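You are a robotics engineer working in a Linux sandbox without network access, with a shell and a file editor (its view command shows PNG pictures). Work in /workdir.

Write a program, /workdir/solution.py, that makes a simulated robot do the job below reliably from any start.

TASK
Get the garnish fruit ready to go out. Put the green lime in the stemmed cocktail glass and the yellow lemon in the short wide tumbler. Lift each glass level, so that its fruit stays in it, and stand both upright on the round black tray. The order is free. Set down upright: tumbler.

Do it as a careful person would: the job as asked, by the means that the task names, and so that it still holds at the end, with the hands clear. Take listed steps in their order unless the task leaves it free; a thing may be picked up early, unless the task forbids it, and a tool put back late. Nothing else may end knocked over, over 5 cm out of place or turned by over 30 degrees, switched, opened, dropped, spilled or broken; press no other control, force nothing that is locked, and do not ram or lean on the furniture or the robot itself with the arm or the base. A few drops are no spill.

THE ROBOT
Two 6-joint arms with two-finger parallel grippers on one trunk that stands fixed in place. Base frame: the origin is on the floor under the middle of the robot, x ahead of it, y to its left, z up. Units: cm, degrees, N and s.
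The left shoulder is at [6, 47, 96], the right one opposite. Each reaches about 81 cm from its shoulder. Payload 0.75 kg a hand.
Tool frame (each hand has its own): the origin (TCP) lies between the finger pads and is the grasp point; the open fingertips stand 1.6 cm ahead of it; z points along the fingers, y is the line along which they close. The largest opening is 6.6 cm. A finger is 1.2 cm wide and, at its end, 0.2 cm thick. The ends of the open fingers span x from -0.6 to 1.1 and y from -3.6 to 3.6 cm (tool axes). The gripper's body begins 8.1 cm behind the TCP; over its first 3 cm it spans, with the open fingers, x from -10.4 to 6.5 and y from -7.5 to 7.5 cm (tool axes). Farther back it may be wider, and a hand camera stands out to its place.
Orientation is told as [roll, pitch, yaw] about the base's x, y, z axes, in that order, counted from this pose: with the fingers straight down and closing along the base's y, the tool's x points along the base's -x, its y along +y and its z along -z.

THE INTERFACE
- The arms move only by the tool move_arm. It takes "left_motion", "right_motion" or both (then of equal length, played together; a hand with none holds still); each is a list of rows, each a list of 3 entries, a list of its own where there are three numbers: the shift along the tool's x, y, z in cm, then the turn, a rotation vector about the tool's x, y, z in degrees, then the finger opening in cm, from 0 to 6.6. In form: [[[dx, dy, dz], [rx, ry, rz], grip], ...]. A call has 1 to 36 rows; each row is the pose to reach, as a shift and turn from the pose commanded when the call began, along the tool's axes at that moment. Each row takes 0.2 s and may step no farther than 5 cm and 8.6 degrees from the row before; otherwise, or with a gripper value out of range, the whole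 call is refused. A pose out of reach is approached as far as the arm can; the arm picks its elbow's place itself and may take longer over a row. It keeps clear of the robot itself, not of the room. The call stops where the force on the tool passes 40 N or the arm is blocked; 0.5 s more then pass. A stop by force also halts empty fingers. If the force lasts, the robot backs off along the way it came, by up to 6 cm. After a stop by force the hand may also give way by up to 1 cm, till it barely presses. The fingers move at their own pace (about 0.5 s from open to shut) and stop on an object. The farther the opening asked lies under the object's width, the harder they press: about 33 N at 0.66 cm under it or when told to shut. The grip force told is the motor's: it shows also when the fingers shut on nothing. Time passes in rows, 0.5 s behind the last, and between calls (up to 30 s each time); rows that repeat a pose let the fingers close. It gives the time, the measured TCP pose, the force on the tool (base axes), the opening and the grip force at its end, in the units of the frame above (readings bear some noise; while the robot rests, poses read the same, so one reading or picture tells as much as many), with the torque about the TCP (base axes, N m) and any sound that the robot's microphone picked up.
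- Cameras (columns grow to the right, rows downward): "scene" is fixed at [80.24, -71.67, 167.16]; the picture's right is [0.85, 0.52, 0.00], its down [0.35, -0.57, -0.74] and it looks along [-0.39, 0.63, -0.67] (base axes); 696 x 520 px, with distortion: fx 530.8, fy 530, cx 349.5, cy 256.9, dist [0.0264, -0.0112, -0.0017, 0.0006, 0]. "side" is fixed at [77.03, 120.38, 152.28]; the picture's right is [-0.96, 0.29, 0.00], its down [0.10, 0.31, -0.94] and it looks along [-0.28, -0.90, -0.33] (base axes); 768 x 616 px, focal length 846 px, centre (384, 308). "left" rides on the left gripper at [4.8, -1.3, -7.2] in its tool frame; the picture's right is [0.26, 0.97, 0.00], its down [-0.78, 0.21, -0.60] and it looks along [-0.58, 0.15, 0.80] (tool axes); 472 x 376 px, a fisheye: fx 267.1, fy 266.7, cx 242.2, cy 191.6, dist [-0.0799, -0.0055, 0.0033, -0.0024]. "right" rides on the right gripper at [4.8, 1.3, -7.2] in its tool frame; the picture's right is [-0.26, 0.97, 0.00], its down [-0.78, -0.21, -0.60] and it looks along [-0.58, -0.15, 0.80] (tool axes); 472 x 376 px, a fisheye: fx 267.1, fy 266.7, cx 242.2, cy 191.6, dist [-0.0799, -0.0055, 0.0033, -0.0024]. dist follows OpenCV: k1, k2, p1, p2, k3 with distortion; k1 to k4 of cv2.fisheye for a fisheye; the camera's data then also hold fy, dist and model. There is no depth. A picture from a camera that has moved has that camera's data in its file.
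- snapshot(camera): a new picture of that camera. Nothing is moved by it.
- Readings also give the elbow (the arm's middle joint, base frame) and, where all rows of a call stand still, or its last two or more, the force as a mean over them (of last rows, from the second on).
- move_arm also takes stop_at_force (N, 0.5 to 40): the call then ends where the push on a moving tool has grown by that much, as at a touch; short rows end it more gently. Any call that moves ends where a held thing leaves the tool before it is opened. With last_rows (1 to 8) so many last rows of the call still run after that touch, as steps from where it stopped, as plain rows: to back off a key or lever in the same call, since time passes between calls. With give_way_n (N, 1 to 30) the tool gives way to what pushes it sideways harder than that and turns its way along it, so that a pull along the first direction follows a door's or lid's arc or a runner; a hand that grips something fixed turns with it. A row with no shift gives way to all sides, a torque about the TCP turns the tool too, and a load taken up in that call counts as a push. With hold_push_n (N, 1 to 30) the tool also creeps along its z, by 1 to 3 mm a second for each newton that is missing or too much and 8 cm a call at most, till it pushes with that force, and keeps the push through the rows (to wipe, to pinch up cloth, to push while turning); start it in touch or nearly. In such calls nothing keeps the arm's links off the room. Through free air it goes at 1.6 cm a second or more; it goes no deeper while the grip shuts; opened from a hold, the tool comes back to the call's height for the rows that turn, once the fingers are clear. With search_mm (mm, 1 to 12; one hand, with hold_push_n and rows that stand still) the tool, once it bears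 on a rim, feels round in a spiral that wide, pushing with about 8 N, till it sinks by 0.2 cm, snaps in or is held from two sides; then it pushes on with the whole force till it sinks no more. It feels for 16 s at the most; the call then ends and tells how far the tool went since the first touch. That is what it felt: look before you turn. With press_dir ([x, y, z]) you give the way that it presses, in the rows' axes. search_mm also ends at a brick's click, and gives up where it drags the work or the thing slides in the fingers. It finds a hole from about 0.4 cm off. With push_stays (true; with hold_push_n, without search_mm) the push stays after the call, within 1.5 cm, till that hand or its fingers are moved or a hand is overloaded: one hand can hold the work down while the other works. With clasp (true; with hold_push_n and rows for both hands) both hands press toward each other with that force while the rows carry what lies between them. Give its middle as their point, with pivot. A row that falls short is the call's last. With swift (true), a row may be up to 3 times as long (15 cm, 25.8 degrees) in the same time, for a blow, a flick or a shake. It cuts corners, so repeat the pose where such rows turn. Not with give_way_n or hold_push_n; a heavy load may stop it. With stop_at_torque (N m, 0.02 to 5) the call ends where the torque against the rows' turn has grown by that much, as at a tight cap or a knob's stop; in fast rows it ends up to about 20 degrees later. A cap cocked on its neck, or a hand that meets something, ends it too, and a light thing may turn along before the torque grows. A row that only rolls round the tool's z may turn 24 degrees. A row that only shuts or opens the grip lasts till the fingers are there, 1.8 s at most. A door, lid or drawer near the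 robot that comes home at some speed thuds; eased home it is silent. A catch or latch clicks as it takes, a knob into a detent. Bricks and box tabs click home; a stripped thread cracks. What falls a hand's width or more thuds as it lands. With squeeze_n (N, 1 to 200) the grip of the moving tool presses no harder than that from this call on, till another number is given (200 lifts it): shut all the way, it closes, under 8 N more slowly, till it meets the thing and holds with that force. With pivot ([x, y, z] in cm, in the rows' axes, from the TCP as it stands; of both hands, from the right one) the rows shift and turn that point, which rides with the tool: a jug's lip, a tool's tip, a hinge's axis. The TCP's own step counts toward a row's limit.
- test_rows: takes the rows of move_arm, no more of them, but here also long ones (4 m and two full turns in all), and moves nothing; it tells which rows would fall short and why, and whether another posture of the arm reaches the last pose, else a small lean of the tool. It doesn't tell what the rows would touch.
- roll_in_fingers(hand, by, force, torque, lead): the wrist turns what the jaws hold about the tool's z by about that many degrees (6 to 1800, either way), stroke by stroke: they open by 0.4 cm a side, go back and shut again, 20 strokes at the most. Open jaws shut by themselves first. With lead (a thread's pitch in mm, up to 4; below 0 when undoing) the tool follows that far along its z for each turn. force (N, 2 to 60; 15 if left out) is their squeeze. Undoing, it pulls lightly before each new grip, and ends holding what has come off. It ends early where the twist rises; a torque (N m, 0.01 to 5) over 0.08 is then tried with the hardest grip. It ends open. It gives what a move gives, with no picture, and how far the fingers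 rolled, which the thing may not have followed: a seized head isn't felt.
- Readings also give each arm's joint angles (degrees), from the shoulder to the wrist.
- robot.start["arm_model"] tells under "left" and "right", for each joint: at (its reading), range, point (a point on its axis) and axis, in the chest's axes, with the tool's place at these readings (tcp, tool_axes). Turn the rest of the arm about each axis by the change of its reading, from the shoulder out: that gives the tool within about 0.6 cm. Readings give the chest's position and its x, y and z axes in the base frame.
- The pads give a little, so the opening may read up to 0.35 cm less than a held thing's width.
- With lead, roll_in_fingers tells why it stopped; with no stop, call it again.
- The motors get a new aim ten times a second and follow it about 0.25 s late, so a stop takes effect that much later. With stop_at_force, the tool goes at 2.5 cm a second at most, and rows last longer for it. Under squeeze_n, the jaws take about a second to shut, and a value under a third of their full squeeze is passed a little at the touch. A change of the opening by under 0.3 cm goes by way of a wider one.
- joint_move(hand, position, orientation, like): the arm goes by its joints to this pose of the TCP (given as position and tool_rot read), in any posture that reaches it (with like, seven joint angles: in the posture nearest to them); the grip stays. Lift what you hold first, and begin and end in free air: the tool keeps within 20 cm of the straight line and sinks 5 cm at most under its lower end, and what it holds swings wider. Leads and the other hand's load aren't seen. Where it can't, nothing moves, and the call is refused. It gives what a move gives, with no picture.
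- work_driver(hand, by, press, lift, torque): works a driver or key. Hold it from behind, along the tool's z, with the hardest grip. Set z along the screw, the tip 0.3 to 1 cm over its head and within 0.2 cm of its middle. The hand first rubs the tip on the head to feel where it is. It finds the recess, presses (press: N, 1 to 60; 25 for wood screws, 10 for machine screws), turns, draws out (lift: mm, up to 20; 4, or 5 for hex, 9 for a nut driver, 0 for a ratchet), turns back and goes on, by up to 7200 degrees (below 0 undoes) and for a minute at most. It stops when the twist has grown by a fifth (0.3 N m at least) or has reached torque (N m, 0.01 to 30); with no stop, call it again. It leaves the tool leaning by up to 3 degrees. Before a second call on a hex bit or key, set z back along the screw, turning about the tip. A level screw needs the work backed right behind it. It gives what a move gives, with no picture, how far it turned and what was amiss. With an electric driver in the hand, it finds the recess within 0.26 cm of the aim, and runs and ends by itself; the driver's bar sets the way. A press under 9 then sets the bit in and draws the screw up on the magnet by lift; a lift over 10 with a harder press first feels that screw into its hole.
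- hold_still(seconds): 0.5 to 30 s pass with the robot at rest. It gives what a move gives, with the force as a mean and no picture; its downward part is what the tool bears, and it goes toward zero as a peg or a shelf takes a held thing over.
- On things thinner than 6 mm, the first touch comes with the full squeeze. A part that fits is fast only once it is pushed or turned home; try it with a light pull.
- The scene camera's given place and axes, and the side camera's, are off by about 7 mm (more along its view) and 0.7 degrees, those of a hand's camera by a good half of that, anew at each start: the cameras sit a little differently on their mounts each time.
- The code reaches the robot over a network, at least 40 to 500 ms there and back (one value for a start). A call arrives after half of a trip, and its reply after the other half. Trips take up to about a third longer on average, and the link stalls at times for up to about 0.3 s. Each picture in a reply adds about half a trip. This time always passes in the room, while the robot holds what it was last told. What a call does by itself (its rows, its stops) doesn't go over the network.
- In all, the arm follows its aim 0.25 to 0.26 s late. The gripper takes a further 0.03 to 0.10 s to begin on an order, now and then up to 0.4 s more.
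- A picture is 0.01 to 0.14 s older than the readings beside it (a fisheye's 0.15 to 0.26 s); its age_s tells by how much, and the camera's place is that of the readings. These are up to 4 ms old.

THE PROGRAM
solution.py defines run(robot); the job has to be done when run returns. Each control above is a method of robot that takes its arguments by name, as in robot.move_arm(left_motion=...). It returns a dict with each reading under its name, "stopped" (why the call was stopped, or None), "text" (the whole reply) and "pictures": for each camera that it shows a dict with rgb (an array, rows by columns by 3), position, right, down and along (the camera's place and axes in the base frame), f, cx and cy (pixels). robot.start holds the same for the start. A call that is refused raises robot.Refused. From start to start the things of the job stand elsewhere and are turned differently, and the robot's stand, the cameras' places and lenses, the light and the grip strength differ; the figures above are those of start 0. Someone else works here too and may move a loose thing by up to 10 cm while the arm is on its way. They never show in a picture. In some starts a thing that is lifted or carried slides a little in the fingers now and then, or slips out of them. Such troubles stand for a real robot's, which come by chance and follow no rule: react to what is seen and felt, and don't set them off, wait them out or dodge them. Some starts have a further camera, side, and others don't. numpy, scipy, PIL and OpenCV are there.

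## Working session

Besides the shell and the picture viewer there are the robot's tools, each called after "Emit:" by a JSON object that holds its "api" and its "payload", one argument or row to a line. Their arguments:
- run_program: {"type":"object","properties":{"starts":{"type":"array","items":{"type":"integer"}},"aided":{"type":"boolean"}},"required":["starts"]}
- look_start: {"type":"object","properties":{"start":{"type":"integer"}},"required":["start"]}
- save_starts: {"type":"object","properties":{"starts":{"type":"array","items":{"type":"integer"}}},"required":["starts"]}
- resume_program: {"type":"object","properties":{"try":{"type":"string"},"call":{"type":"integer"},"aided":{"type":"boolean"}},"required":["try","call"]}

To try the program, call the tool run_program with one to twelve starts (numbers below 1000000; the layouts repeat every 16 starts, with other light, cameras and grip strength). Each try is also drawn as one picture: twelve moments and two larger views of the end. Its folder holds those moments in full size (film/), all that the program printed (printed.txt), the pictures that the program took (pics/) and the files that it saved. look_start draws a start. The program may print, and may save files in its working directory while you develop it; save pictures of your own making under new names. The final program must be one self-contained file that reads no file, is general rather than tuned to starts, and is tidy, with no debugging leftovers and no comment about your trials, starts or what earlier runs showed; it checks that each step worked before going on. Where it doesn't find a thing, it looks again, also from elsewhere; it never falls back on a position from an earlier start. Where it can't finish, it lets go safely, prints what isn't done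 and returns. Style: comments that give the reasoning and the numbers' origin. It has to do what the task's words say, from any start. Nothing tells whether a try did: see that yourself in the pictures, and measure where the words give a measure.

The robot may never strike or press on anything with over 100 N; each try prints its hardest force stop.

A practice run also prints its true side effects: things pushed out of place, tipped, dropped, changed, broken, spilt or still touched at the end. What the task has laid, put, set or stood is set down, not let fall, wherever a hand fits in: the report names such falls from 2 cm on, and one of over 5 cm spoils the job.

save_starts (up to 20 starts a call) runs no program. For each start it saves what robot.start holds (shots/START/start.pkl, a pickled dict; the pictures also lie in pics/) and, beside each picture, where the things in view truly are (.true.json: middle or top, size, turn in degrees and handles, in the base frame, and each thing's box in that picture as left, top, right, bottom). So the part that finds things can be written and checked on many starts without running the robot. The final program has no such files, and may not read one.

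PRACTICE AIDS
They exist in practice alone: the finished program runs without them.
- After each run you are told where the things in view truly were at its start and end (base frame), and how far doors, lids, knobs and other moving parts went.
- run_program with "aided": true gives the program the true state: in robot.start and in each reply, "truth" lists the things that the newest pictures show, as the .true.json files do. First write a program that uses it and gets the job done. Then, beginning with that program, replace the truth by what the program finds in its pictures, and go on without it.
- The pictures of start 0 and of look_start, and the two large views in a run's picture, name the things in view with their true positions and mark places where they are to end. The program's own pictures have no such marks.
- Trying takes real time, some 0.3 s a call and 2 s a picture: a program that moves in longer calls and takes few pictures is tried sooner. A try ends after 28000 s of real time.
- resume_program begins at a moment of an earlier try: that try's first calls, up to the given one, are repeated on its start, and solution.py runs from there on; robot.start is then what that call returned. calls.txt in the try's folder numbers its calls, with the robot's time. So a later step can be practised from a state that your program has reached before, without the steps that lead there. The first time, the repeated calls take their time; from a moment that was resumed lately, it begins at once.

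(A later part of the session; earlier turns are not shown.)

View /workdir/v/a.png

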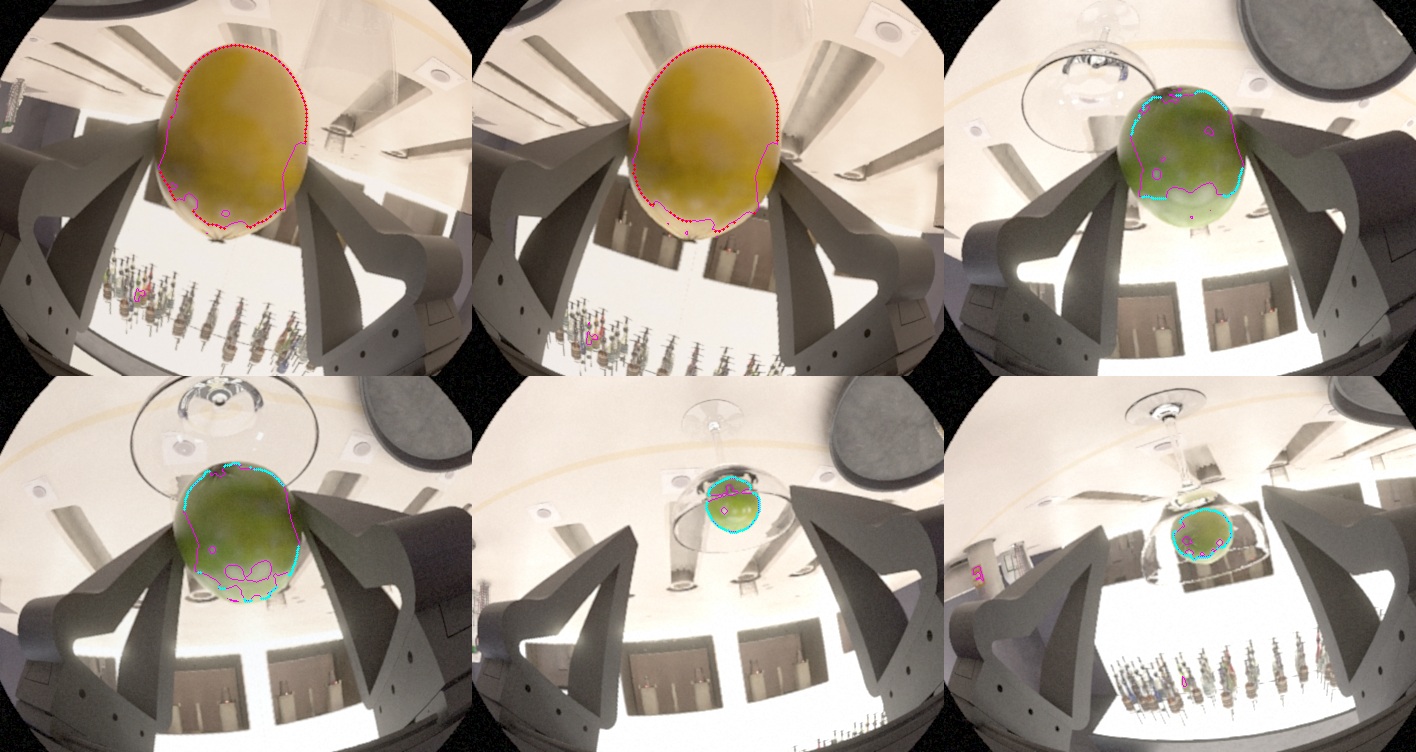

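```bash
cd /workdir && cat mk.sh && wc -l src/*.py && cat src/p1_head.py && cat src/p2_vision.py
```

```text
#!/bin/bash
cd /workdir; cat src/p1_head.py src/p2_vision.py src/p3_hand.py src/p4_job.py > solution.py
[ -n "$1" ] && cat src/dev.py >> solution.py
[ -n "$2" ] && cat src/$2.py >> solution.py
python -c "import ast;ast.parse(open('solution.py').read())"; awk 'length>100{print FILENAME": "FNR}' src/p?_*.py; wc -l solution.py
   49 src/base0.py
   72 src/dev.py
   23 src/e1.py
   72 src/e2.py
   67 src/e3.py
   32 src/e4.py
   13 src/kin.py
   81 src/p1_head.py
  430 src/p2_vision.py
  275 src/p3_hand.py
  399 src/p4_job.py
  106 src/vis0.py
 1619 total
"""Put the lime in the cocktail glass and the lemon in the tumbler, and stand both on the tray.

The hands first calibrate their cameras on their own fingers and on the tray.  After that the
work is a loop: look where things are, do the next step that is missing, look again.  A step
that meets something unexpected (a thing moved, slid or slipped out) backs off safely, and the
loop takes the work up again from what it then sees.

Both glasses are wider than the gripper opens, so the cocktail glass is carried by its stem and
the tumbler by its wall.  The lemon is longer than the tumbler is wide, so it goes in end first.

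Lengths are in cm and angles in degrees, in the base frame unless said otherwise.
"""
from collections import namedtuple
from itertools import product

import cv2
import numpy as np
from scipy.ndimage import gaussian_filter1d, maximum_filter
from scipy.optimize import least_squares
from scipy.spatial.transform import Rotation

# ---------------------------------------------------------------------------- geometry

UP = np.array([0.0, 0.0, 1.0])
FINGERS_DOWN = np.diag([-1.0, 1.0, -1.0])  # the tool's axes at roll = pitch = yaw = 0

# Measures of the bar and the tray.
COUNTER = 90.0
TRAY_RADIUS, TRAY_HEIGHT, TRAY_FLOOR = 17.5, 2.4, 0.45


def turn(rotation_vector):
    return Rotation.from_rotvec(np.array(rotation_vector, float), degrees=True).as_matrix()


def turn_of(matrix):
    return Rotation.from_matrix(matrix).as_rotvec(degrees=True)


def wrap(angle):
    return (angle + 180.0) % 360.0 - 180.0


def heading(vector):
    return np.degrees(np.arctan2(vector[1], vector[0]))


def direction(yaw, rise=0.0):
    yaw, rise = np.radians(yaw), np.radians(rise)
    return np.array([np.cos(yaw) * np.cos(rise), np.sin(yaw) * np.cos(rise), np.sin(rise)])


def apart(a, b):
    """Distance as seen from above."""
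    return np.linalg.norm((np.asarray(a) - b)[..., :2], axis=-1)


def at_height(point, z):
    return np.array([point[0], point[1], z])


def tool_axes(yaw, tilt, roll=0.0):
    """Fingers tilted from straight down towards the heading yaw, then rolled about themselves."""
    return turn(yaw * UP) @ turn([0, -tilt, 0]) @ FINGERS_DOWN @ turn(roll * UP)


def grid(middle, radius, step):
    """A level square of points round middle, as an array of rows by columns by 3."""
    ticks = np.arange(-radius, radius + step / 2, step)
    return middle + np.stack(np.meshgrid(ticks, ticks, [0.0], indexing="ij"), -1)[:, :, 0]


def circle(radius, z, count):
    angles = np.arange(count) * 2 * np.pi / count
    return np.c_[radius * np.cos(angles), radius * np.sin(angles), np.full(count, z)]


class Setback(Exception):
    """A step did not go as expected; the work goes on from a fresh look."""


# ---------------------------------------------------------------------------- pictures


def sample(image, u, v):
    return cv2.remap(image, u.astype(np.float32), v.astype(np.float32), cv2.INTER_LINEAR)


def blurred(image, sigma):
    return cv2.GaussianBlur(image, (0, 0), sigma)


def brightest(colours):
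    """The typical colour among the bright ones, leaving out lamps and glints."""
    whiteness = colours.min(axis=1)
    low, high = np.percentile(whiteness, [80, 94])
    return np.median(colours[(whiteness >= low) & (whiteness <= high)], axis=0)


def agreement(edges, du, dv):
    """Positive where an edge runs along the stroke (du, dv), negative where one crosses it."""
    square = du * du + dv * dv + 1e-9
    cos, sin = (du * du - dv * dv) / square, 2 * du * dv / square
    return (edges[..., 0] * cos + edges[..., 1] * sin
            - 0.6 * np.abs(edges[..., 1] * cos - edges[..., 0] * sin))


class Picture:
    """A picture with its camera's model."""

    def __init__(self, data):
        self.rgb = np.asarray(data["rgb"], np.float32)
        self.eye = np.array(data["position"], float)
        self.axes = np.array([data["right"], data["down"], data["along"]], float).T
        self.pivot = self.eye  # the point about which the camera's aim is uncertain
        self.fx, self.fy = float(data["f"]), float(data.get("fy", data["f"]))
        self.cx, self.cy = float(data["cx"]) - 0.5, float(data["cy"]) - 0.5  # to pixel middles
        self.fisheye = data.get("model") == "fisheye"
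        self.dist = [float(k) for k in data.get("dist", [0] * 5)]
        self.free = np.zeros(self.rgb.shape[:2], np.float32)  # 1 where the room can be seen
        self.free[3:-3, 3:-3] = 1
        if self.fisheye:  # the lens's image circle ends just short of one focal length out
            v, u = np.indices(self.free.shape)
            self.free[np.hypot(u - self.cx, v - self.cy) > 0.95 * self.fx] = 0
        self._colours = None
        self._edges = {}

    def pixels(self, points):
        """Columns and rows of points that are given in the camera's own axes."""
        x, y, z = np.moveaxis(points, -1, 0)
        k = self.dist
        if self.fisheye:
            r = np.sqrt(x * x + y * y) + 1e-6
            angle = np.minimum(np.arctan2(r, z), 1.4)
            a2 = angle * angle
            scale = angle * (1 + a2 * (k[0] + a2 * (k[1] + a2 * (k[2] + a2 * k[3])))) / r
            u, v = x * scale, y * scale
        else:
            x, y = x / np.maximum(z, 1), y / np.maximum(z, 1)
            r2 = np.minimum(x * x + y * y, 2)
            scale = 1 + r2 * (k[0] + r2 * (k[1] + r2 * k[4]))
            u = x * scale + 2 * k[2] * x * y + k[3] * (r2 + 2 * x * x)
            v = y * scale + 2 * k[3] * x * y + k[2] * (r2 + 2 * y * y)
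        return u * self.fx + self.cx, v * self.fy + self.cy

    def project(self, points):
        return np.stack(self.pixels((points - self.eye) @ self.axes), -1)

    def rays(self, pixels):
        """Unit rays through the pixels, in the camera's own axes."""
        lens = np.array([[self.fx, 0, self.cx], [0, self.fy, self.cy], [0, 0, 1]])
        undistort = cv2.fisheye.undistortPoints if self.fisheye else cv2.undistortPoints
        flat = undistort(np.array(pixels, float).reshape(-1, 1, 2), lens, np.array(self.dist))
        rays = np.c_[flat.reshape(-1, 2), np.ones(len(flat))]
        return rays / np.linalg.norm(rays, axis=1, keepdims=True)

    def turned(self, rotation_vectors):
        """The camera's place and axes after a turn (or each of many) about the pivot."""
        turns = turn(rotation_vectors)
        return self.pivot + turns @ (self.eye - self.pivot), turns @ self.axes

    def hide(self, corners):
        """Leave out what the convex body with these corners covers."""
        points = (corners[:, None] + corners).reshape(-1, 3) / 2  # midpoints too: edges bend
        hull = cv2.convexHull(self.project(points).round().astype(np.int32))
        cv2.fillConvexPoly(self.free, hull, 0)
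        cv2.polylines(self.free, [hull], True, 0, thickness=8)

    def colours(self):
        """The colours relative to the white counter, which takes out the light's cast."""
        if self._colours is None:
            smooth = blurred(self.rgb, 0.8)
            seen = smooth[self.free > 0]
            cast = brightest(seen[seen.max(axis=1) < 225])  # overexposed parts have lost the cast
            self._colours = smooth / (cast * brightest(seen)[1] / cast[1])
        return self._colours

    def coloured(self):
        """Where the picture is strongly yellow or green: peel reflects next to no blue."""
        _, green, blue = np.moveaxis(self.colours(), -1, 0)
        return (green - blue > 0.27 * green + 0.015) & (self.free > 0)

    def edges(self, blur):
        """Per pixel: the doubled edge direction (cos, sin) and whether the pixel counts.

        The gradient is divided by its neighbourhood's strength, so that the faint edges of
        clear glass weigh as much as strong ones as long as they stand out of the grain.
        """
        if not self._edges:
            usable = self.free * (blurred(self.coloured().astype(np.float32), 2.0) < 0.05)
            grey = blurred(np.log(self.rgb.mean(axis=2) + 12), 1.1 if self.fisheye else 0.9)
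            gx, gy = cv2.Scharr(grey, -1, 1, 0) / 32, cv2.Scharr(grey, -1, 0, 1) / 32
            energy = gx * gx + gy * gy
            counter = (grey > np.percentile(grey[usable > 0], 90) - 0.5) & (usable > 0)
            grain = max(float(np.percentile(energy[counter], 40)), 1e-6)
            scale = usable / (blurred(energy, 2.5) + 6 * grain)
            self._edges[0] = np.dstack([(gy * gy - gx * gx) * scale, -2 * gx * gy * scale, usable])
        if blur not in self._edges:
            self._edges[blur] = blurred(self._edges[0], blur)
        return self._edges[blur]


# ---------------------------------------------------------------------------- the tray


def tray_contrast(picture, eyes, axes):
    """How well a dark disc on a bright ground fits, for eyes given from the tray's middle."""
    image = np.dstack([np.minimum(picture.colours().mean(axis=2), 0.7), picture.free])
    inside, outside = (
        sample(image, *picture.pixels((circle(radius, TRAY_HEIGHT, 48) - eyes[:, None]) @ axes))
        for radius in (TRAY_RADIUS - 1.5, TRAY_RADIUS + 2.5))
    seen = inside[..., 1] * outside[..., 1]
    return ((outside[..., 0] - inside[..., 0]) * seen).sum(1) / (0.3 + 0.7 * seen).sum(1)


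def tray_edge(picture, eye, axes, reach):
    """Rays to the tray's rim: the steepest dark-to-bright step within reach px of it.

    The near third is left out, as it merges with the tray's side and shadow.
    """
    ring = circle(TRAY_RADIUS, TRAY_HEIGHT, 150)
    ring = ring[ring @ direction(heading(eye)) < 0.5 * TRAY_RADIUS]
    rim, beyond = (np.stack(picture.pixels((ring * [scale, scale, 1] - eye) @ axes), -1)
                   for scale in (1, 1.05))
    outward = (beyond - rim) / np.linalg.norm(beyond - rim, axis=1, keepdims=True)
    lines = rim[:, None] + outward[:, None] * np.arange(-reach, reach, 0.25)[:, None]
    u, v = np.moveaxis(lines, -1, 0)
    brightness = sample(picture.colours().mean(axis=2), u, v)
    slope = gaussian_filter1d(brightness, 2, axis=1, order=1) * (brightness < 0.7)
    good = (sample(picture.free, u, v).min(axis=1) > 0.5) & (slope.max(axis=1) > 0.025)
    if good.sum() < 20:
        raise Setback("the tray's edge is not to be seen")
    return picture.rays(lines[good, slope.argmax(axis=1)[good]])


def tray_misfit(picture, rays, eye, axes):
    """By about how many px the rays pass the tray's rim."""
    rays = rays @ axes.T
    depth = (TRAY_HEIGHT - eye[2]) / np.minimum(rays[:, 2], -0.05)
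    hits = eye + depth[:, None] * rays
    across = np.cross(rays, np.cross(UP, hits))
    across /= np.linalg.norm(across, axis=1, keepdims=True)
    gaps = hits[:, :2] * (1 - TRAY_RADIUS / apart(hits, 0))[:, None]
    return (gaps * across[:, :2]).sum(axis=1) * picture.fx / depth


def find_tray(picture, near, radius):
    """The middle of the tray's underside, from a camera whose aim is known."""
    places = grid(near, radius, 1.0).reshape(-1, 3)
    contrast = tray_contrast(picture, picture.eye - places, picture.axes)
    if contrast.max() < 0.2:  # a whole tray gives about twice that
        raise Setback("the tray is not to be seen")
    middle = places[contrast.argmax()]
    for reach in (12, 6):
        rays = tray_edge(picture, picture.eye - middle, picture.axes, reach)
        middle[:2] = least_squares(
            lambda xy: tray_misfit(picture, rays, picture.eye - [*xy, COUNTER], picture.axes),
            middle[:2], loss="cauchy").x
    return middle


def trace_tray(picture, middle):
    """Rays to the edge of a tray whose place is known, from a camera whose aim is not."""
    turns = np.array(list(product(np.arange(-12, 12.1, 1.5), repeat=3)))
    eyes, axes = picture.turned(turns)
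    contrast = tray_contrast(picture, eyes - middle, axes) - 2e-4 * (turns ** 2).sum(axis=1)
    if contrast.max() < 0.2:
        raise Setback("the tray is not where it was")
    error = np.r_[turns[contrast.argmax()], 0, 0, 0]

    def camera(error):
        eye, axes = picture.turned(error[:3])
        return eye + error[3:] - middle, axes

    for reach in (16, 8):
        rays = tray_edge(picture, *camera(error), reach)
        error = least_squares(
            lambda e: np.r_[tray_misfit(picture, rays, *camera(e)), e / [4, 4, 4, 2, 2, 0.5]],
            error, loss="soft_l1").x
    return rays[np.abs(tray_misfit(picture, rays, *camera(error))) < 2.5]


# ---------------------------------------------------------------------------- the glasses


class Glass:
    """A clear glass, found by matching its outline to the edge directions in a picture.

    rings: (radius, height, weight) of the circles that show.
    walls: ((radius, height), (radius, height), weight) of the stretches whose sides show.
    solid: (radius, bottom, top) of cylinders that enclose it.
    seat: the height of its fruit's middle when the fruit lies in it.
    """

    def __init__(self, name, rings, walls, solid, seat):
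        self.name, self.solid, self.seat = name, solid, seat
        self.radius, _, self.height = solid[-1]
        points, spans, weights = [], [], []
        for radius, z, weight in rings:
            ring = circle(radius, z, int(radius * 12))
            points += list(ring)
            spans += list(np.cross(UP, ring) * 2 * np.pi / len(ring))
            weights += [weight] * len(ring)
        self._rings = [np.array(a, np.float32) for a in (points, spans, weights)]
        pieces = []
        for low, high, weight in walls:
            count = int(np.ceil(np.linalg.norm(np.subtract(high, low)) / 0.6))
            span = np.subtract(high, low) / count
            pieces += [(*(low + (k + 0.5) * span), *span, weight, side)
                       for k in range(count) for side in (-1, 1)]
        self._walls = np.array(pieces, np.float32).T

    def _strokes(self, picture, eyes, axes):
        """The outline as short strokes (u, v, du, dv, weight), for eyes given from the foot."""
        eyes, axes = eyes.astype(np.float32), axes.astype(np.float32)
        r, z, dr, dz, weight, side = self._walls
        # A wall shows where the line of sight grazes it.
        graze = (r - dr / dz * (z - eyes[:, 2:])) / (np.hypot(eyes[:, :1], eyes[:, 1:2]) + 1e-6)
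        angle = np.arctan2(eyes[:, 1:2], eyes[:, :1]) + side * np.arccos(np.clip(graze, -1, 1))
        cos, sin, one = np.cos(angle), np.sin(angle), np.ones_like(angle)
        walls = (np.stack([r * cos, r * sin, z * one], -1),
                 np.stack([dr * cos, dr * sin, dz * one], -1), weight * (np.abs(graze) < 1))
        points, spans, weights = (
            np.concatenate([np.broadcast_to(ring, (len(eyes),) + ring.shape), wall], axis=1)
            for ring, wall in zip(self._rings, walls))
        points = (points - eyes[:, None]) @ axes
        u, v = picture.pixels(points)
        u2, v2 = picture.pixels(points + 0.1 * spans @ axes)
        return u, v, 10 * (u2 - u), 10 * (v2 - v), weights

    def _match(self, picture, eyes, axes, blur):
        """The share of the outline that lies on fitting edges; hidden parts count in part."""
        u, v, du, dv, weights = self._strokes(picture, eyes, axes)
        edges = sample(picture.edges(blur), u, v)
        weights = weights * np.minimum(np.hypot(du, dv), 12)
        found = (weights * np.tanh(1.5 * agreement(edges, du, dv))).sum(axis=1)
        return found / ((weights * (0.4 + 0.6 * edges[..., 2])).sum(axis=1) + 1e-6)

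    def matches(self, picture, places):
        """The match for the glass standing at each of a grid of places."""
        flat = places.reshape(-1, 3)
        blur = 2.0 if picture.fisheye else 1.0
        parts = np.array_split(flat, 1 + len(flat) // 500)
        return np.concatenate([self._match(picture, picture.eye - part, picture.axes, blur)
                               for part in parts]).reshape(places.shape[:2])

    def _refine(self, picture, foot):
        """Draw the outline onto the nearest edges; gives the match and the foot's place."""
        # Free on the counter; the height and the camera's aim are as good as the calibration.
        spread = np.array([3, 3, 0.4, 0.7, 0.7, 0.7])
        state, nudge = np.zeros(6), 0.02
        for reach in (4, 3, 3, 2, 2, 1.5, 1.5):
            states = (state + np.r_[np.zeros((1, 6)), nudge * np.eye(6)]) * spread
            eyes, axes = picture.turned(states[:, 3:])
            us, vs, *rest = self._strokes(picture, eyes - foot - states[:, :3], axes)
            u, v, du, dv, weights = (a[0, :, None] for a in (us, vs, *rest))
            length = np.hypot(du, dv) + 1e-6
            nu, nv = -dv / length, du / length
            across = np.linspace(-2.5, 2.5, 21) * reach
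            edges = sum(sample(picture.edges(0.8), u + t * du + nu * across,
                               v + t * dv + nv * across) for t in (-0.33, 0, 0.33)) / 3
            pull = np.maximum(agreement(edges, du, dv), 0) ** 2
            pull = pull * np.exp(-0.5 * (across / reach) ** 2)
            total = pull.sum(axis=1) + 1e-9
            trust = (weights * length)[:, 0] * total / (total + 1) / (10 * reach ** 2)
            slopes = ((us[1:] - us[0]) * nu.T + (vs[1:] - vs[0]) * nv.T) / nudge
            state += np.linalg.solve(np.eye(6) + (slopes * trust) @ slopes.T,
                                     slopes @ (trust * (pull @ across) / total) - state)
        eye, axes = picture.turned(state[3:] * spread[3:])
        foot = foot + state[:3] * spread[:3]
        match = self._match(picture, (eye - foot)[None], axes, 1.2)[0]
        return match - 0.005 * state[2:] @ state[2:], foot

    def locate(self, picture, near, radius):
        """The best match within radius of near, and the foot's place there."""
        places = grid(near, radius, 0.3)
        matches = self.matches(picture, places)
        peaks = matches == maximum_filter(matches, 3)
        best = places[peaks][np.argsort(-matches[peaks])[:8]]
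        return max((self._refine(picture, foot) for foot in best), key=lambda fit: fit[0])


# The profiles are measured on side views of the two glasses.
TUMBLER = Glass(
    "tumbler",
    rings=[(3.87, 9.2, 1.0), (3.5, 0.05, 0.6), (3.3, 1.3, 0.8)],  # rim, bottom, inner floor
    walls=[((3.5, 0), (3.95, 9.2), 1.0), ((3.32, 1.3), (3.72, 9.2), 0.5)],  # outside, inside
    solid=[(4.0, 0.0, 9.2)], seat=5.4)
COCKTAIL_GLASS = Glass(
    "cocktail glass",
    rings=[(5.05, 13.9, 1.5), (3.55, 0.1, 0.7)],  # rim, foot
    walls=[((0.4, 1.6), (0.4, 7.4), 0.5), ((1.2, 8), (2.6, 9), 1.0), ((2.6, 9), (3.6, 10), 1.0),
           ((3.6, 10), (4.4, 11), 1.0), ((4.4, 11), (4.85, 12), 1.0),
           ((4.85, 12), (5.1, 13.2), 1.0)],  # stem, bowl
    solid=[(3.6, 0.0, 0.8), (0.6, 0.0, 8.5), (3.6, 8.5, 10.0), (5.15, 10.0, 14.0)], seat=11.8)


# ---------------------------------------------------------------------------- the fruit

Sighting = namedtuple("Sighting", "middle axis misfit")


class Fruit:
    """A citrus fruit, found by its colour and fitted as an ellipsoid.

    hues: the range of red over green in its peel, relative to the counter's white.
    end_first: whether it fits into its glass only standing on end.
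    """

    def __init__(self, name, half_length, radius, hues, end_first):
        self.name, self.half_length, self.radius = name, half_length, radius
        self.hues, self.end_first = hues, end_first

    def outlines(self, picture):
        """For each patch of the fruit's colour, the rays along its unhidden border."""
        colours = picture.colours()
        hue = colours[..., 0] / (colours[..., 1] + 1e-3)
        low, high = self.hues
        mask = (picture.coloured() & (hue > low - 0.1) & (hue < high + 0.15)).astype(np.uint8)
        # Closing joins what a glass's rim or a highlight cuts apart.
        mask = cv2.morphologyEx(mask, cv2.MORPH_OPEN, np.ones((3, 3), np.uint8))
        mask = cv2.morphologyEx(mask, cv2.MORPH_CLOSE, np.ones((5, 5), np.uint8))
        unhidden = cv2.erode(picture.free, np.ones((5, 5), np.uint8))
        outlines = []
        for contour in cv2.findContours(mask, cv2.RETR_EXTERNAL, cv2.CHAIN_APPROX_NONE)[0]:
            if cv2.contourArea(contour) < 100:
                continue
            # A fruit is convex: dents in the patch are highlights or things in front of it.
            hull = cv2.fillConvexPoly(np.zeros_like(mask), cv2.convexHull(contour), 1)
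            usable = (unhidden > 0) & (cv2.erode(hull, np.ones((5, 5), np.uint8)) == 0)
            border = contour[usable[contour[..., 1], contour[..., 0]]]
            if len(border) > 0.25 * len(contour) and low < np.median(hue[hull & mask > 0]) < high:
                border = border[::1 + len(border) // 100]
                outward = border - contour.mean(axis=0)  # the edge lies half a pixel farther out
                border = border + 0.5 * outward / np.linalg.norm(outward, axis=1, keepdims=True)
                outlines.append(picture.rays(border) @ picture.axes.T)
        return outlines

    def fit(self, picture, rays, middle, spread, axis, swing):
        """Fit the ellipsoid to an outline.

        middle is expected within spread (x, y, z) and the long axis within swing (sideways,
        upwards) of axis.  The misfit is the outline's mean distance, as a share of the radius.
        """
        sideways = direction(heading(axis) + 90)
        upwards = np.cross(axis, sideways)

        def swung(state):
            return turn(state[3] * upwards - state[4] * sideways) @ axis

        def gaps(state):
            along = swung(state)
            squash = np.eye(3) - (1 - self.radius / self.half_length) * np.outer(along, along)
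            lines = rays @ squash
            passing = np.cross(squash @ (picture.eye - middle - state[:3]), lines)
            return np.linalg.norm(passing, axis=1) / np.linalg.norm(lines, axis=1) - self.radius

        def errors(state):
            # The peel is within 0.1 cm of an ellipsoid; its tip and hidden parts are outliers.
            gap = gaps(state) / 0.1
            robust = np.sign(gap) * np.sqrt(np.log1p(gap * gap) * 25 / len(gap))
            return np.r_[robust, state / [*spread, *swing]]

        starts = (-60, 0, 60) if swing[0] > 90 else (0,)
        best = min((least_squares(errors, [0.01, 0, 0, yaw, 0], x_scale=[1, 1, 1, 20, 20],
                                  method="lm") for yaw in starts), key=lambda fit: fit.cost).x
        return Sighting(middle + best[:3], swung(best), np.abs(gaps(best)).mean() / self.radius)

    def lying(self, picture):
        """Sightings of the fruit lying on the counter or the tray, the best first."""
        sightings = []
        for rays in self.outlines(picture):
            sight = rays.mean(axis=0)
            if sight[2] < -0.2:
                middle = picture.eye + sight * (COUNTER + self.radius - picture.eye[2]) / sight[2]
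                seen = self.fit(picture, rays, middle, (10, 10, 0.4), direction(0), (1000, 3))
                if seen.misfit < 0.1 and abs(seen.middle[2] - middle[2]) < 1.5:
                    sightings.append(seen)
        return sorted(sightings, key=lambda seen: seen.misfit)

    def around(self, picture, middle, axis, swing):
        """The sighting of the fruit about where it is expected, at any height; else None."""
        sight = (middle - picture.eye) / np.linalg.norm(middle - picture.eye)
        width = 1.5 * self.half_length / np.linalg.norm(middle - picture.eye)
        outlines = [rays for rays in self.outlines(picture)
                    if np.linalg.norm(rays.mean(axis=0) - sight) < width]
        if not outlines:
            return None
        rays = max(outlines, key=lambda rays: rays.var(axis=0).sum())
        seen = self.fit(picture, rays, middle, (3, 3, 3), axis, (swing, swing))
        return seen if seen.misfit < 0.15 else None

    def shows_at(self, picture, point, within):
        """Whether a patch of about the fruit's size lies in line with the point.

        Seen through glass the outline is bent, so its shape is not asked for.
        """
        offset = point - picture.eye
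        distance = np.linalg.norm(offset)
        for rays in self.outlines(picture):
            size = np.sqrt(rays.var(axis=0).sum()) * distance / self.radius
            if np.linalg.norm(np.cross(rays.mean(axis=0), offset)) < within and 0.55 < size < 1.5:
                return True
        return False


# The half lengths leave out the pointed tips.
LEMON = Fruit("lemon", half_length=3.85, radius=2.87, hues=(0.95, 1.5), end_first=True)
LIME = Fruit("lime", half_length=2.75, radius=2.35, hues=(0.4, 0.98), end_first=False)
```

```bash
cd /workdir && cat src/p3_hand.py
```

```text
# ---------------------------------------------------------------------------- the arms

Pose = namedtuple("Pose", "point axes")

UPPER_ARM, FOREARM, WRIST_TO_TCP = 30.6, 30.0, 20.0  # between the axes of the arm's model
# How far the joints' readings may be off: yaw, forearm dip, forearm roll, bend, tool roll.
JOINT_SPREAD = np.array([1.0, 1.4, 3.0, 3.0, 3.0])
BRISK, STEADY, GENTLE = 13.0, 8.0, 4.0  # cm/s: empty, loaded, close to things
CLEAR_HEIGHT = COUNTER + 19.5  # fingers and a held fruit pass over the glasses here


def shifted(pose, shift):
    return Pose(pose.point + shift, pose.axes)


def backed(pose, distance):
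    return shifted(pose, -distance * pose.axes[:, 2])


def axes_from(joints):
    """The tool's axes at these five angles (shoulder and elbow count as one: the dip)."""
    yaw, dip, *wrist = joints
    forearm = turn(yaw * UP) @ turn([0, dip, 0])
    along, across, upwards = (forearm @ Rotation.from_euler("XYX", wrist, True).as_matrix()).T
    return np.c_[-upwards, across, along]


def misalignment(joints, offsets):
    """The turn about the TCP from the hand as read to the hand as it truly is."""
    return axes_from(joints + offsets) @ axes_from(joints).T


def both_fingers(points, opening):
    """Points given on one shut finger, on each of the two fingers at this opening."""
    return [(np.array(points) + [0, opening / 2, 0]) * [1, side, 1] for side in (-1, 1)]


# The gripper's shape in the tool frame, from its data sheet and its pictures.
FINGER_EDGES = [[(-0.17, 0, 1.1), (-1.98, 0.41, -4.56)], [(0.89, 0.17, 1.26), (1.77, 2.11, -3.16)],
                [(0.46, -0.03, 1.28), (-0.34, -0.05, 1.25)]]
FINGER_TIP = [(-0.5, 0, 1.55), (0.95, 0, 1.55), (0.95, 0.25, 1.55)]
FINGER_KNEE = [(-1.8, 0.3, -3.5), (1.9, 0.3, -3.5), (1.9, 2.4, -3.5), (-1.8, 2.4, -3.5)]
FINGER_ROOT = [(3.1, 0.4, -4.9), (3.1, 3.2, -4.9), (3.2, 0.4, -6), (3.2, 3.6, -6),
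               (-2.8, 0.4, -7), (-2.8, 4.2, -7), (2, 0.4, -7), (2, 4.2, -7)]
FINGER_BALLS = {(0.25, 0.2, 1): 0.6, (0.2, 0.6, -0.8): 1, (0, 1.2, -3): 1.7, (0.3, 1.8, -5.5): 2.6}
BODY_BALLS = {(0, -5.5, -8.3): 2.7, (0, -2, -8.3): 2.7, (0, 2, -8.3): 2.7, (0, 5.5, -8.3): 2.7,
              (-0.5, 0, -12): 3.6, (-0.5, 0, -16): 3.6, (0, 0, -20): 3.6, (-5, 0, -12.5): 1.8,
              (-8.7, 0, -11.7): 3.2, (5.4, -1.3, -7.9): 1.2, (5.4, 1.3, -7.9): 1.2}
WIDE_OPEN = 6.6


def clearance(pose, obstacles):
    """The least gap between the open gripper and upright cylinders (x, y, radius, bottom, top)."""
    middles = np.vstack([*both_fingers(list(FINGER_BALLS), WIDE_OPEN), list(BODY_BALLS)])
    radii = np.array(2 * list(FINGER_BALLS.values()) + list(BODY_BALLS.values()))
    middles = (pose.point + middles @ pose.axes.T)[:, None]
    beside = apart(middles[..., :2], obstacles[:, :2]) - obstacles[:, 2]
    beyond = np.maximum(obstacles[:, 3] - middles[..., 2], middles[..., 2] - obstacles[:, 4])
    return (np.hypot(np.maximum(beside, 0), np.maximum(beyond, 0)) - radii[:, None]).min()


def find_mount(picture, pose):
    """How far a hand camera sits off its given place, from the open fingers' edges."""
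    ends = np.vstack(both_fingers(FINGER_EDGES, WIDE_OPEN))
    points = pose.point + np.linspace(ends[:, 0], ends[:, 1], 17, axis=1) @ pose.axes.T

    def match(shifts, blur):
        pixels = picture.project(points - (shifts @ pose.axes.T)[:, None, None])
        u, v = ((pixels[:, :, 1:] + pixels[:, :, :-1]) / 2).reshape(len(shifts), -1, 2).T
        du, dv = np.diff(pixels, axis=2).reshape(len(shifts), -1, 2).T
        return (agreement(sample(picture.edges(blur), u, v), du, dv) * np.hypot(du, dv)).sum(0)

    best = np.zeros((1, 3))
    for step, count, blur in ((0.15, 8, 4.0), (0.06, 2, 2.0), (0.025, 2, 1.0), (0.01, 2, 0.7)):
        steps = step * np.array(list(product(range(-count, count + 1), repeat=3)))
        shifts = (best[:, None] + steps).reshape(-1, 3)
        best = shifts[np.argsort(-match(shifts, blur))[:12]]
    return best[0]


class Hand:
    """One arm.  Its poses are true ones: what the readings are off by is made up for here."""

    def __init__(self, robot, side):
        self.robot, self.side = robot, side
        self.outward = 1 if side == "left" else -1  # along the base's y
        self.shoulder = np.add(robot.start["chest position"],
                               robot.start["arm_model"][side]["point"][1])
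        self.offsets = np.zeros(5)
        self.opening = WIDE_OPEN
        self._read(robot.start)
        self.aim = self.home = self.reading  # rows count from the aim, not from where the arm is
        picture = Picture(robot.start["pictures"][side])
        self.mount = find_mount(picture, self.reading)
        self.eye = (picture.eye - self.reading.point) @ self.reading.axes + self.mount

    def _read(self, reply):
        turned = Rotation.from_euler("xyz", reply[f"{self.side}_tool_rot"], degrees=True)
        self.reading = Pose(np.array(reply[f"{self.side}_position"], float),
                            turned.as_matrix() @ FINGERS_DOWN)
        self.width = reply[f"{self.side}_width"]
        yaw, shoulder, _, elbow, roll, bend, spin = reply[f"{self.side}_joint angles"]
        mirror = -self.outward  # the left arm counts its yaw and rolls the other way round
        self.joints = np.array(
            [mirror * yaw, shoulder + elbow - 90, mirror * roll, bend, mirror * spin])

    @property
    def pose(self):
        return Pose(self.reading.point, misalignment(self.joints, self.offsets) @ self.reading.axes)

    def look(self):
        picture = Picture(self.robot.snapshot(camera=self.side)["pictures"][self.side])
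        point, axes = self.pose
        picture.eye, picture.pivot = point + axes @ self.eye, point
        picture.axes = misalignment(self.joints, self.offsets) @ picture.axes
        for part in (FINGER_TIP + FINGER_KNEE, FINGER_KNEE + FINGER_ROOT):
            for corners in both_fingers(part, self.width):
                picture.hide(point + corners @ axes.T)
        return picture

    def facing(self, target, axes, sight):
        """The pose with these axes that has the target at sight (tool axes) from the camera."""
        return Pose(target - axes @ (self.eye + np.multiply(sight, [1, self.outward, 1])), axes)

    def bearing(self, point):
        return heading(point - self.shoulder)

    # ------------------------------------------------------------------------ planning

    def _wrist(self, pose):
        return backed(pose, WRIST_TO_TCP).point - self.shoulder

    def _joints_for(self, pose):
        wrist = self._wrist(pose)
        stretch = np.linalg.norm(wrist)
        fold = (FOREARM ** 2 + stretch ** 2 - UPPER_ARM ** 2) / (2 * FOREARM * stretch)
        dip = np.degrees(np.arccos(np.clip(fold, -1, 1)) - np.arcsin(wrist[2] / stretch))
        x, y, z = pose.axes.T
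        in_forearm = (turn(heading(wrist) * UP) @ turn([0, dip, 0])).T @ np.c_[z, y, -x]
        return np.r_[heading(wrist), dip, Rotation.from_matrix(in_forearm).as_euler("XYX", True)]

    def _as_read(self, pose):
        return Pose(pose.point, axes_from(self._joints_for(pose) - self.offsets))

    def strain(self, pose):
        """0 for an easy pose, 1 for one just short of the arm's limits or a straight wrist."""
        pose = self._as_read(pose)
        stretch = np.linalg.norm(self._wrist(pose))
        *_, roll, bend, spin = np.abs(self._joints_for(pose))
        ranges = ((stretch, 53, 59.5), (stretch, 24, 15), (roll, 130, 165), (bend, 25, 8),
                  (bend, 110, 123), (spin, 140, 171))
        return max(0, *((value - easy) / (limit - easy) for value, easy, limit in ranges))

    def choose(self, options, poses_for, obstacles):
        """The best of options (drawback, option) whose poses are in reach and clear of things."""
        best, least = None, np.inf
        for drawback, option in sorted(options, key=lambda entry: entry[0]):
            if drawback >= least:
                break
            poses = poses_for(option)
            strain = max(self.strain(pose) for pose in poses)
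            gap = min(clearance(pose, obstacles) for pose in poses)
            cost = drawback + 3 * strain ** 2 + max(0, 2.5 - gap) ** 2
            if strain < 0.9 and gap > 0.1 and cost < least:
                best, least = option, cost
        if best is None:
            raise Setback(f"the {self.side} hand finds no way to get there")
        return best

    def _raised(self, pose):
        """The pose at the clear height or above, drawn in if the arm would be overstretched."""
        raised = shifted(pose, max(0, CLEAR_HEIGHT - pose.point[2]) * UP)
        while np.linalg.norm(self._wrist(raised)) > max(55, np.linalg.norm(self._wrist(pose))):
            raised = shifted(raised, -0.5 * direction(heading(self._wrist(pose))))
        return raised

    def _between(self, start, end, shares, by_joints):
        """Poses along an arc round the shoulder.

        The tool turns the shortest way, which keeps a glass level, or else as the joints do,
        which keeps a large turn within their ranges.
        """
        polar = np.array([[self.bearing(point), apart(point, self.shoulder), point[2]]
                          for point in (start.point, end.point)])
        joints = np.array([self._joints_for(start), self._joints_for(end)])
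        shortest = turn_of(end.axes @ start.axes.T)
        poses = []
        for share in shares:
            mix = np.array([1 - share, share])
            bearing, radius, z = mix @ polar
            axes = axes_from(mix @ joints) if by_joints else turn(share * shortest) @ start.axes
            poses.append(Pose(at_height(self.shoulder + radius * direction(bearing), z), axes))
        return poses

    # ------------------------------------------------------------------------ moving

    def _play(self, aims, **options):
        rows = [[((point - self.aim.point) @ self.aim.axes).tolist(),
                 turn_of(self.aim.axes.T @ axes).tolist(), float(self.opening)]
                for point, axes in aims]
        try:
            reply = self.robot.move_arm(**{f"{self.side}_motion": rows}, **options)
        except self.robot.Refused as refusal:
            raise Setback(f"a move was refused: {refusal}") from refusal
        self._read(reply)
        self.aim = aims[-1]
        if reply["stopped"] or "out of reach" in reply["text"]:
            self.aim = self.reading  # the robot goes on from where the arm got to
            raise Setback(reply["stopped"] or f"the {self.side} arm fell short")

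    def _drive(self, aim, speed, by_joints=False):
        """Ease in and out: jerks shake a load and show as force on the soft joints."""
        path = self._between(self.aim, aim, np.linspace(0, 1, 11), by_joints)
        seconds = 10 * max(max(np.linalg.norm(b.point - a.point) / speed,
                               np.linalg.norm(turn_of(a.axes.T @ b.axes)) / 24)  # degrees/s
                           for a, b in zip(path, path[1:]))
        rows = 2 + int(seconds / 0.2)
        if rows > 34:  # too long for one call
            self._drive(path[5], speed, by_joints)
            self._drive(aim, speed, by_joints)
        else:
            shares = np.sin(np.arange(1, rows + 1) / rows * np.pi / 2) ** 2
            self._play(self._between(self.aim, aim, shares, by_joints))

    def move(self, pose, speed=STEADY, within=None, by_joints=False):
        """Go to the pose; with within (cm), also make up for friction and sag till it is there."""
        if self.strain(pose) > 1.1:
            raise Setback(f"the {self.side} hand cannot reach that far")
        self._drive(self._as_read(pose), speed, by_joints)
        for _ in range(3):
            error = pose.point - self.pose.point
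            if within is None or np.abs(error).max() < within:
                break
            aim = shifted(self.aim, error)
            lag = aim.point - pose.point
            if apart(lag, 0) > 2 or not -2 < lag[2] < 4.5:  # more than friction and sag explain
                raise Setback(f"the {self.side} hand is held up")
            self._drive(aim, GENTLE)

    def travel(self, pose, speed=BRISK):
        """Go to the pose over the top of the glasses."""
        if self.pose.point[2] < CLEAR_HEIGHT - 2:
            self.move(self._raised(self.pose), speed)
        self.move(self._raised(pose), speed, by_joints=True)
        if pose.point[2] < CLEAR_HEIGHT:
            self.move(pose)

    def lower_to_touch(self, lowest):
        """Step down till the hand no longer follows; tells whether it stopped above lowest.

        The joints' friction hides a light touch from the force reading, but the arm is soft:
        an aim 1 cm too deep presses with some 6 N.
        """
        heights = [self.pose.point[2]]
        while heights[-1] > lowest:
            self._drive(shifted(self.aim, -0.35 * UP), GENTLE)
            heights.append(self.pose.point[2])
            pressed = heights[-1] - self.aim.point[2]
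            stalled = len(heights) > 2 and heights[-3] - heights[-1] < 0.2
            if pressed > (0.7 if stalled else 2.0):
                self._drive(shifted(self.aim, (pressed - 0.2) * UP), GENTLE)  # ease off again
                return True
        return False

    def open(self, width):
        self.opening = min(width, WIDE_OPEN)
        self._play([self.aim] * 3)

    def grip(self, force):
        """Shut the fingers with this force (N) at the most; gives the width they stop at."""
        self.opening = 0.0
        self._play([self.aim] * 5, squeeze_n=force)
        return self.width
```

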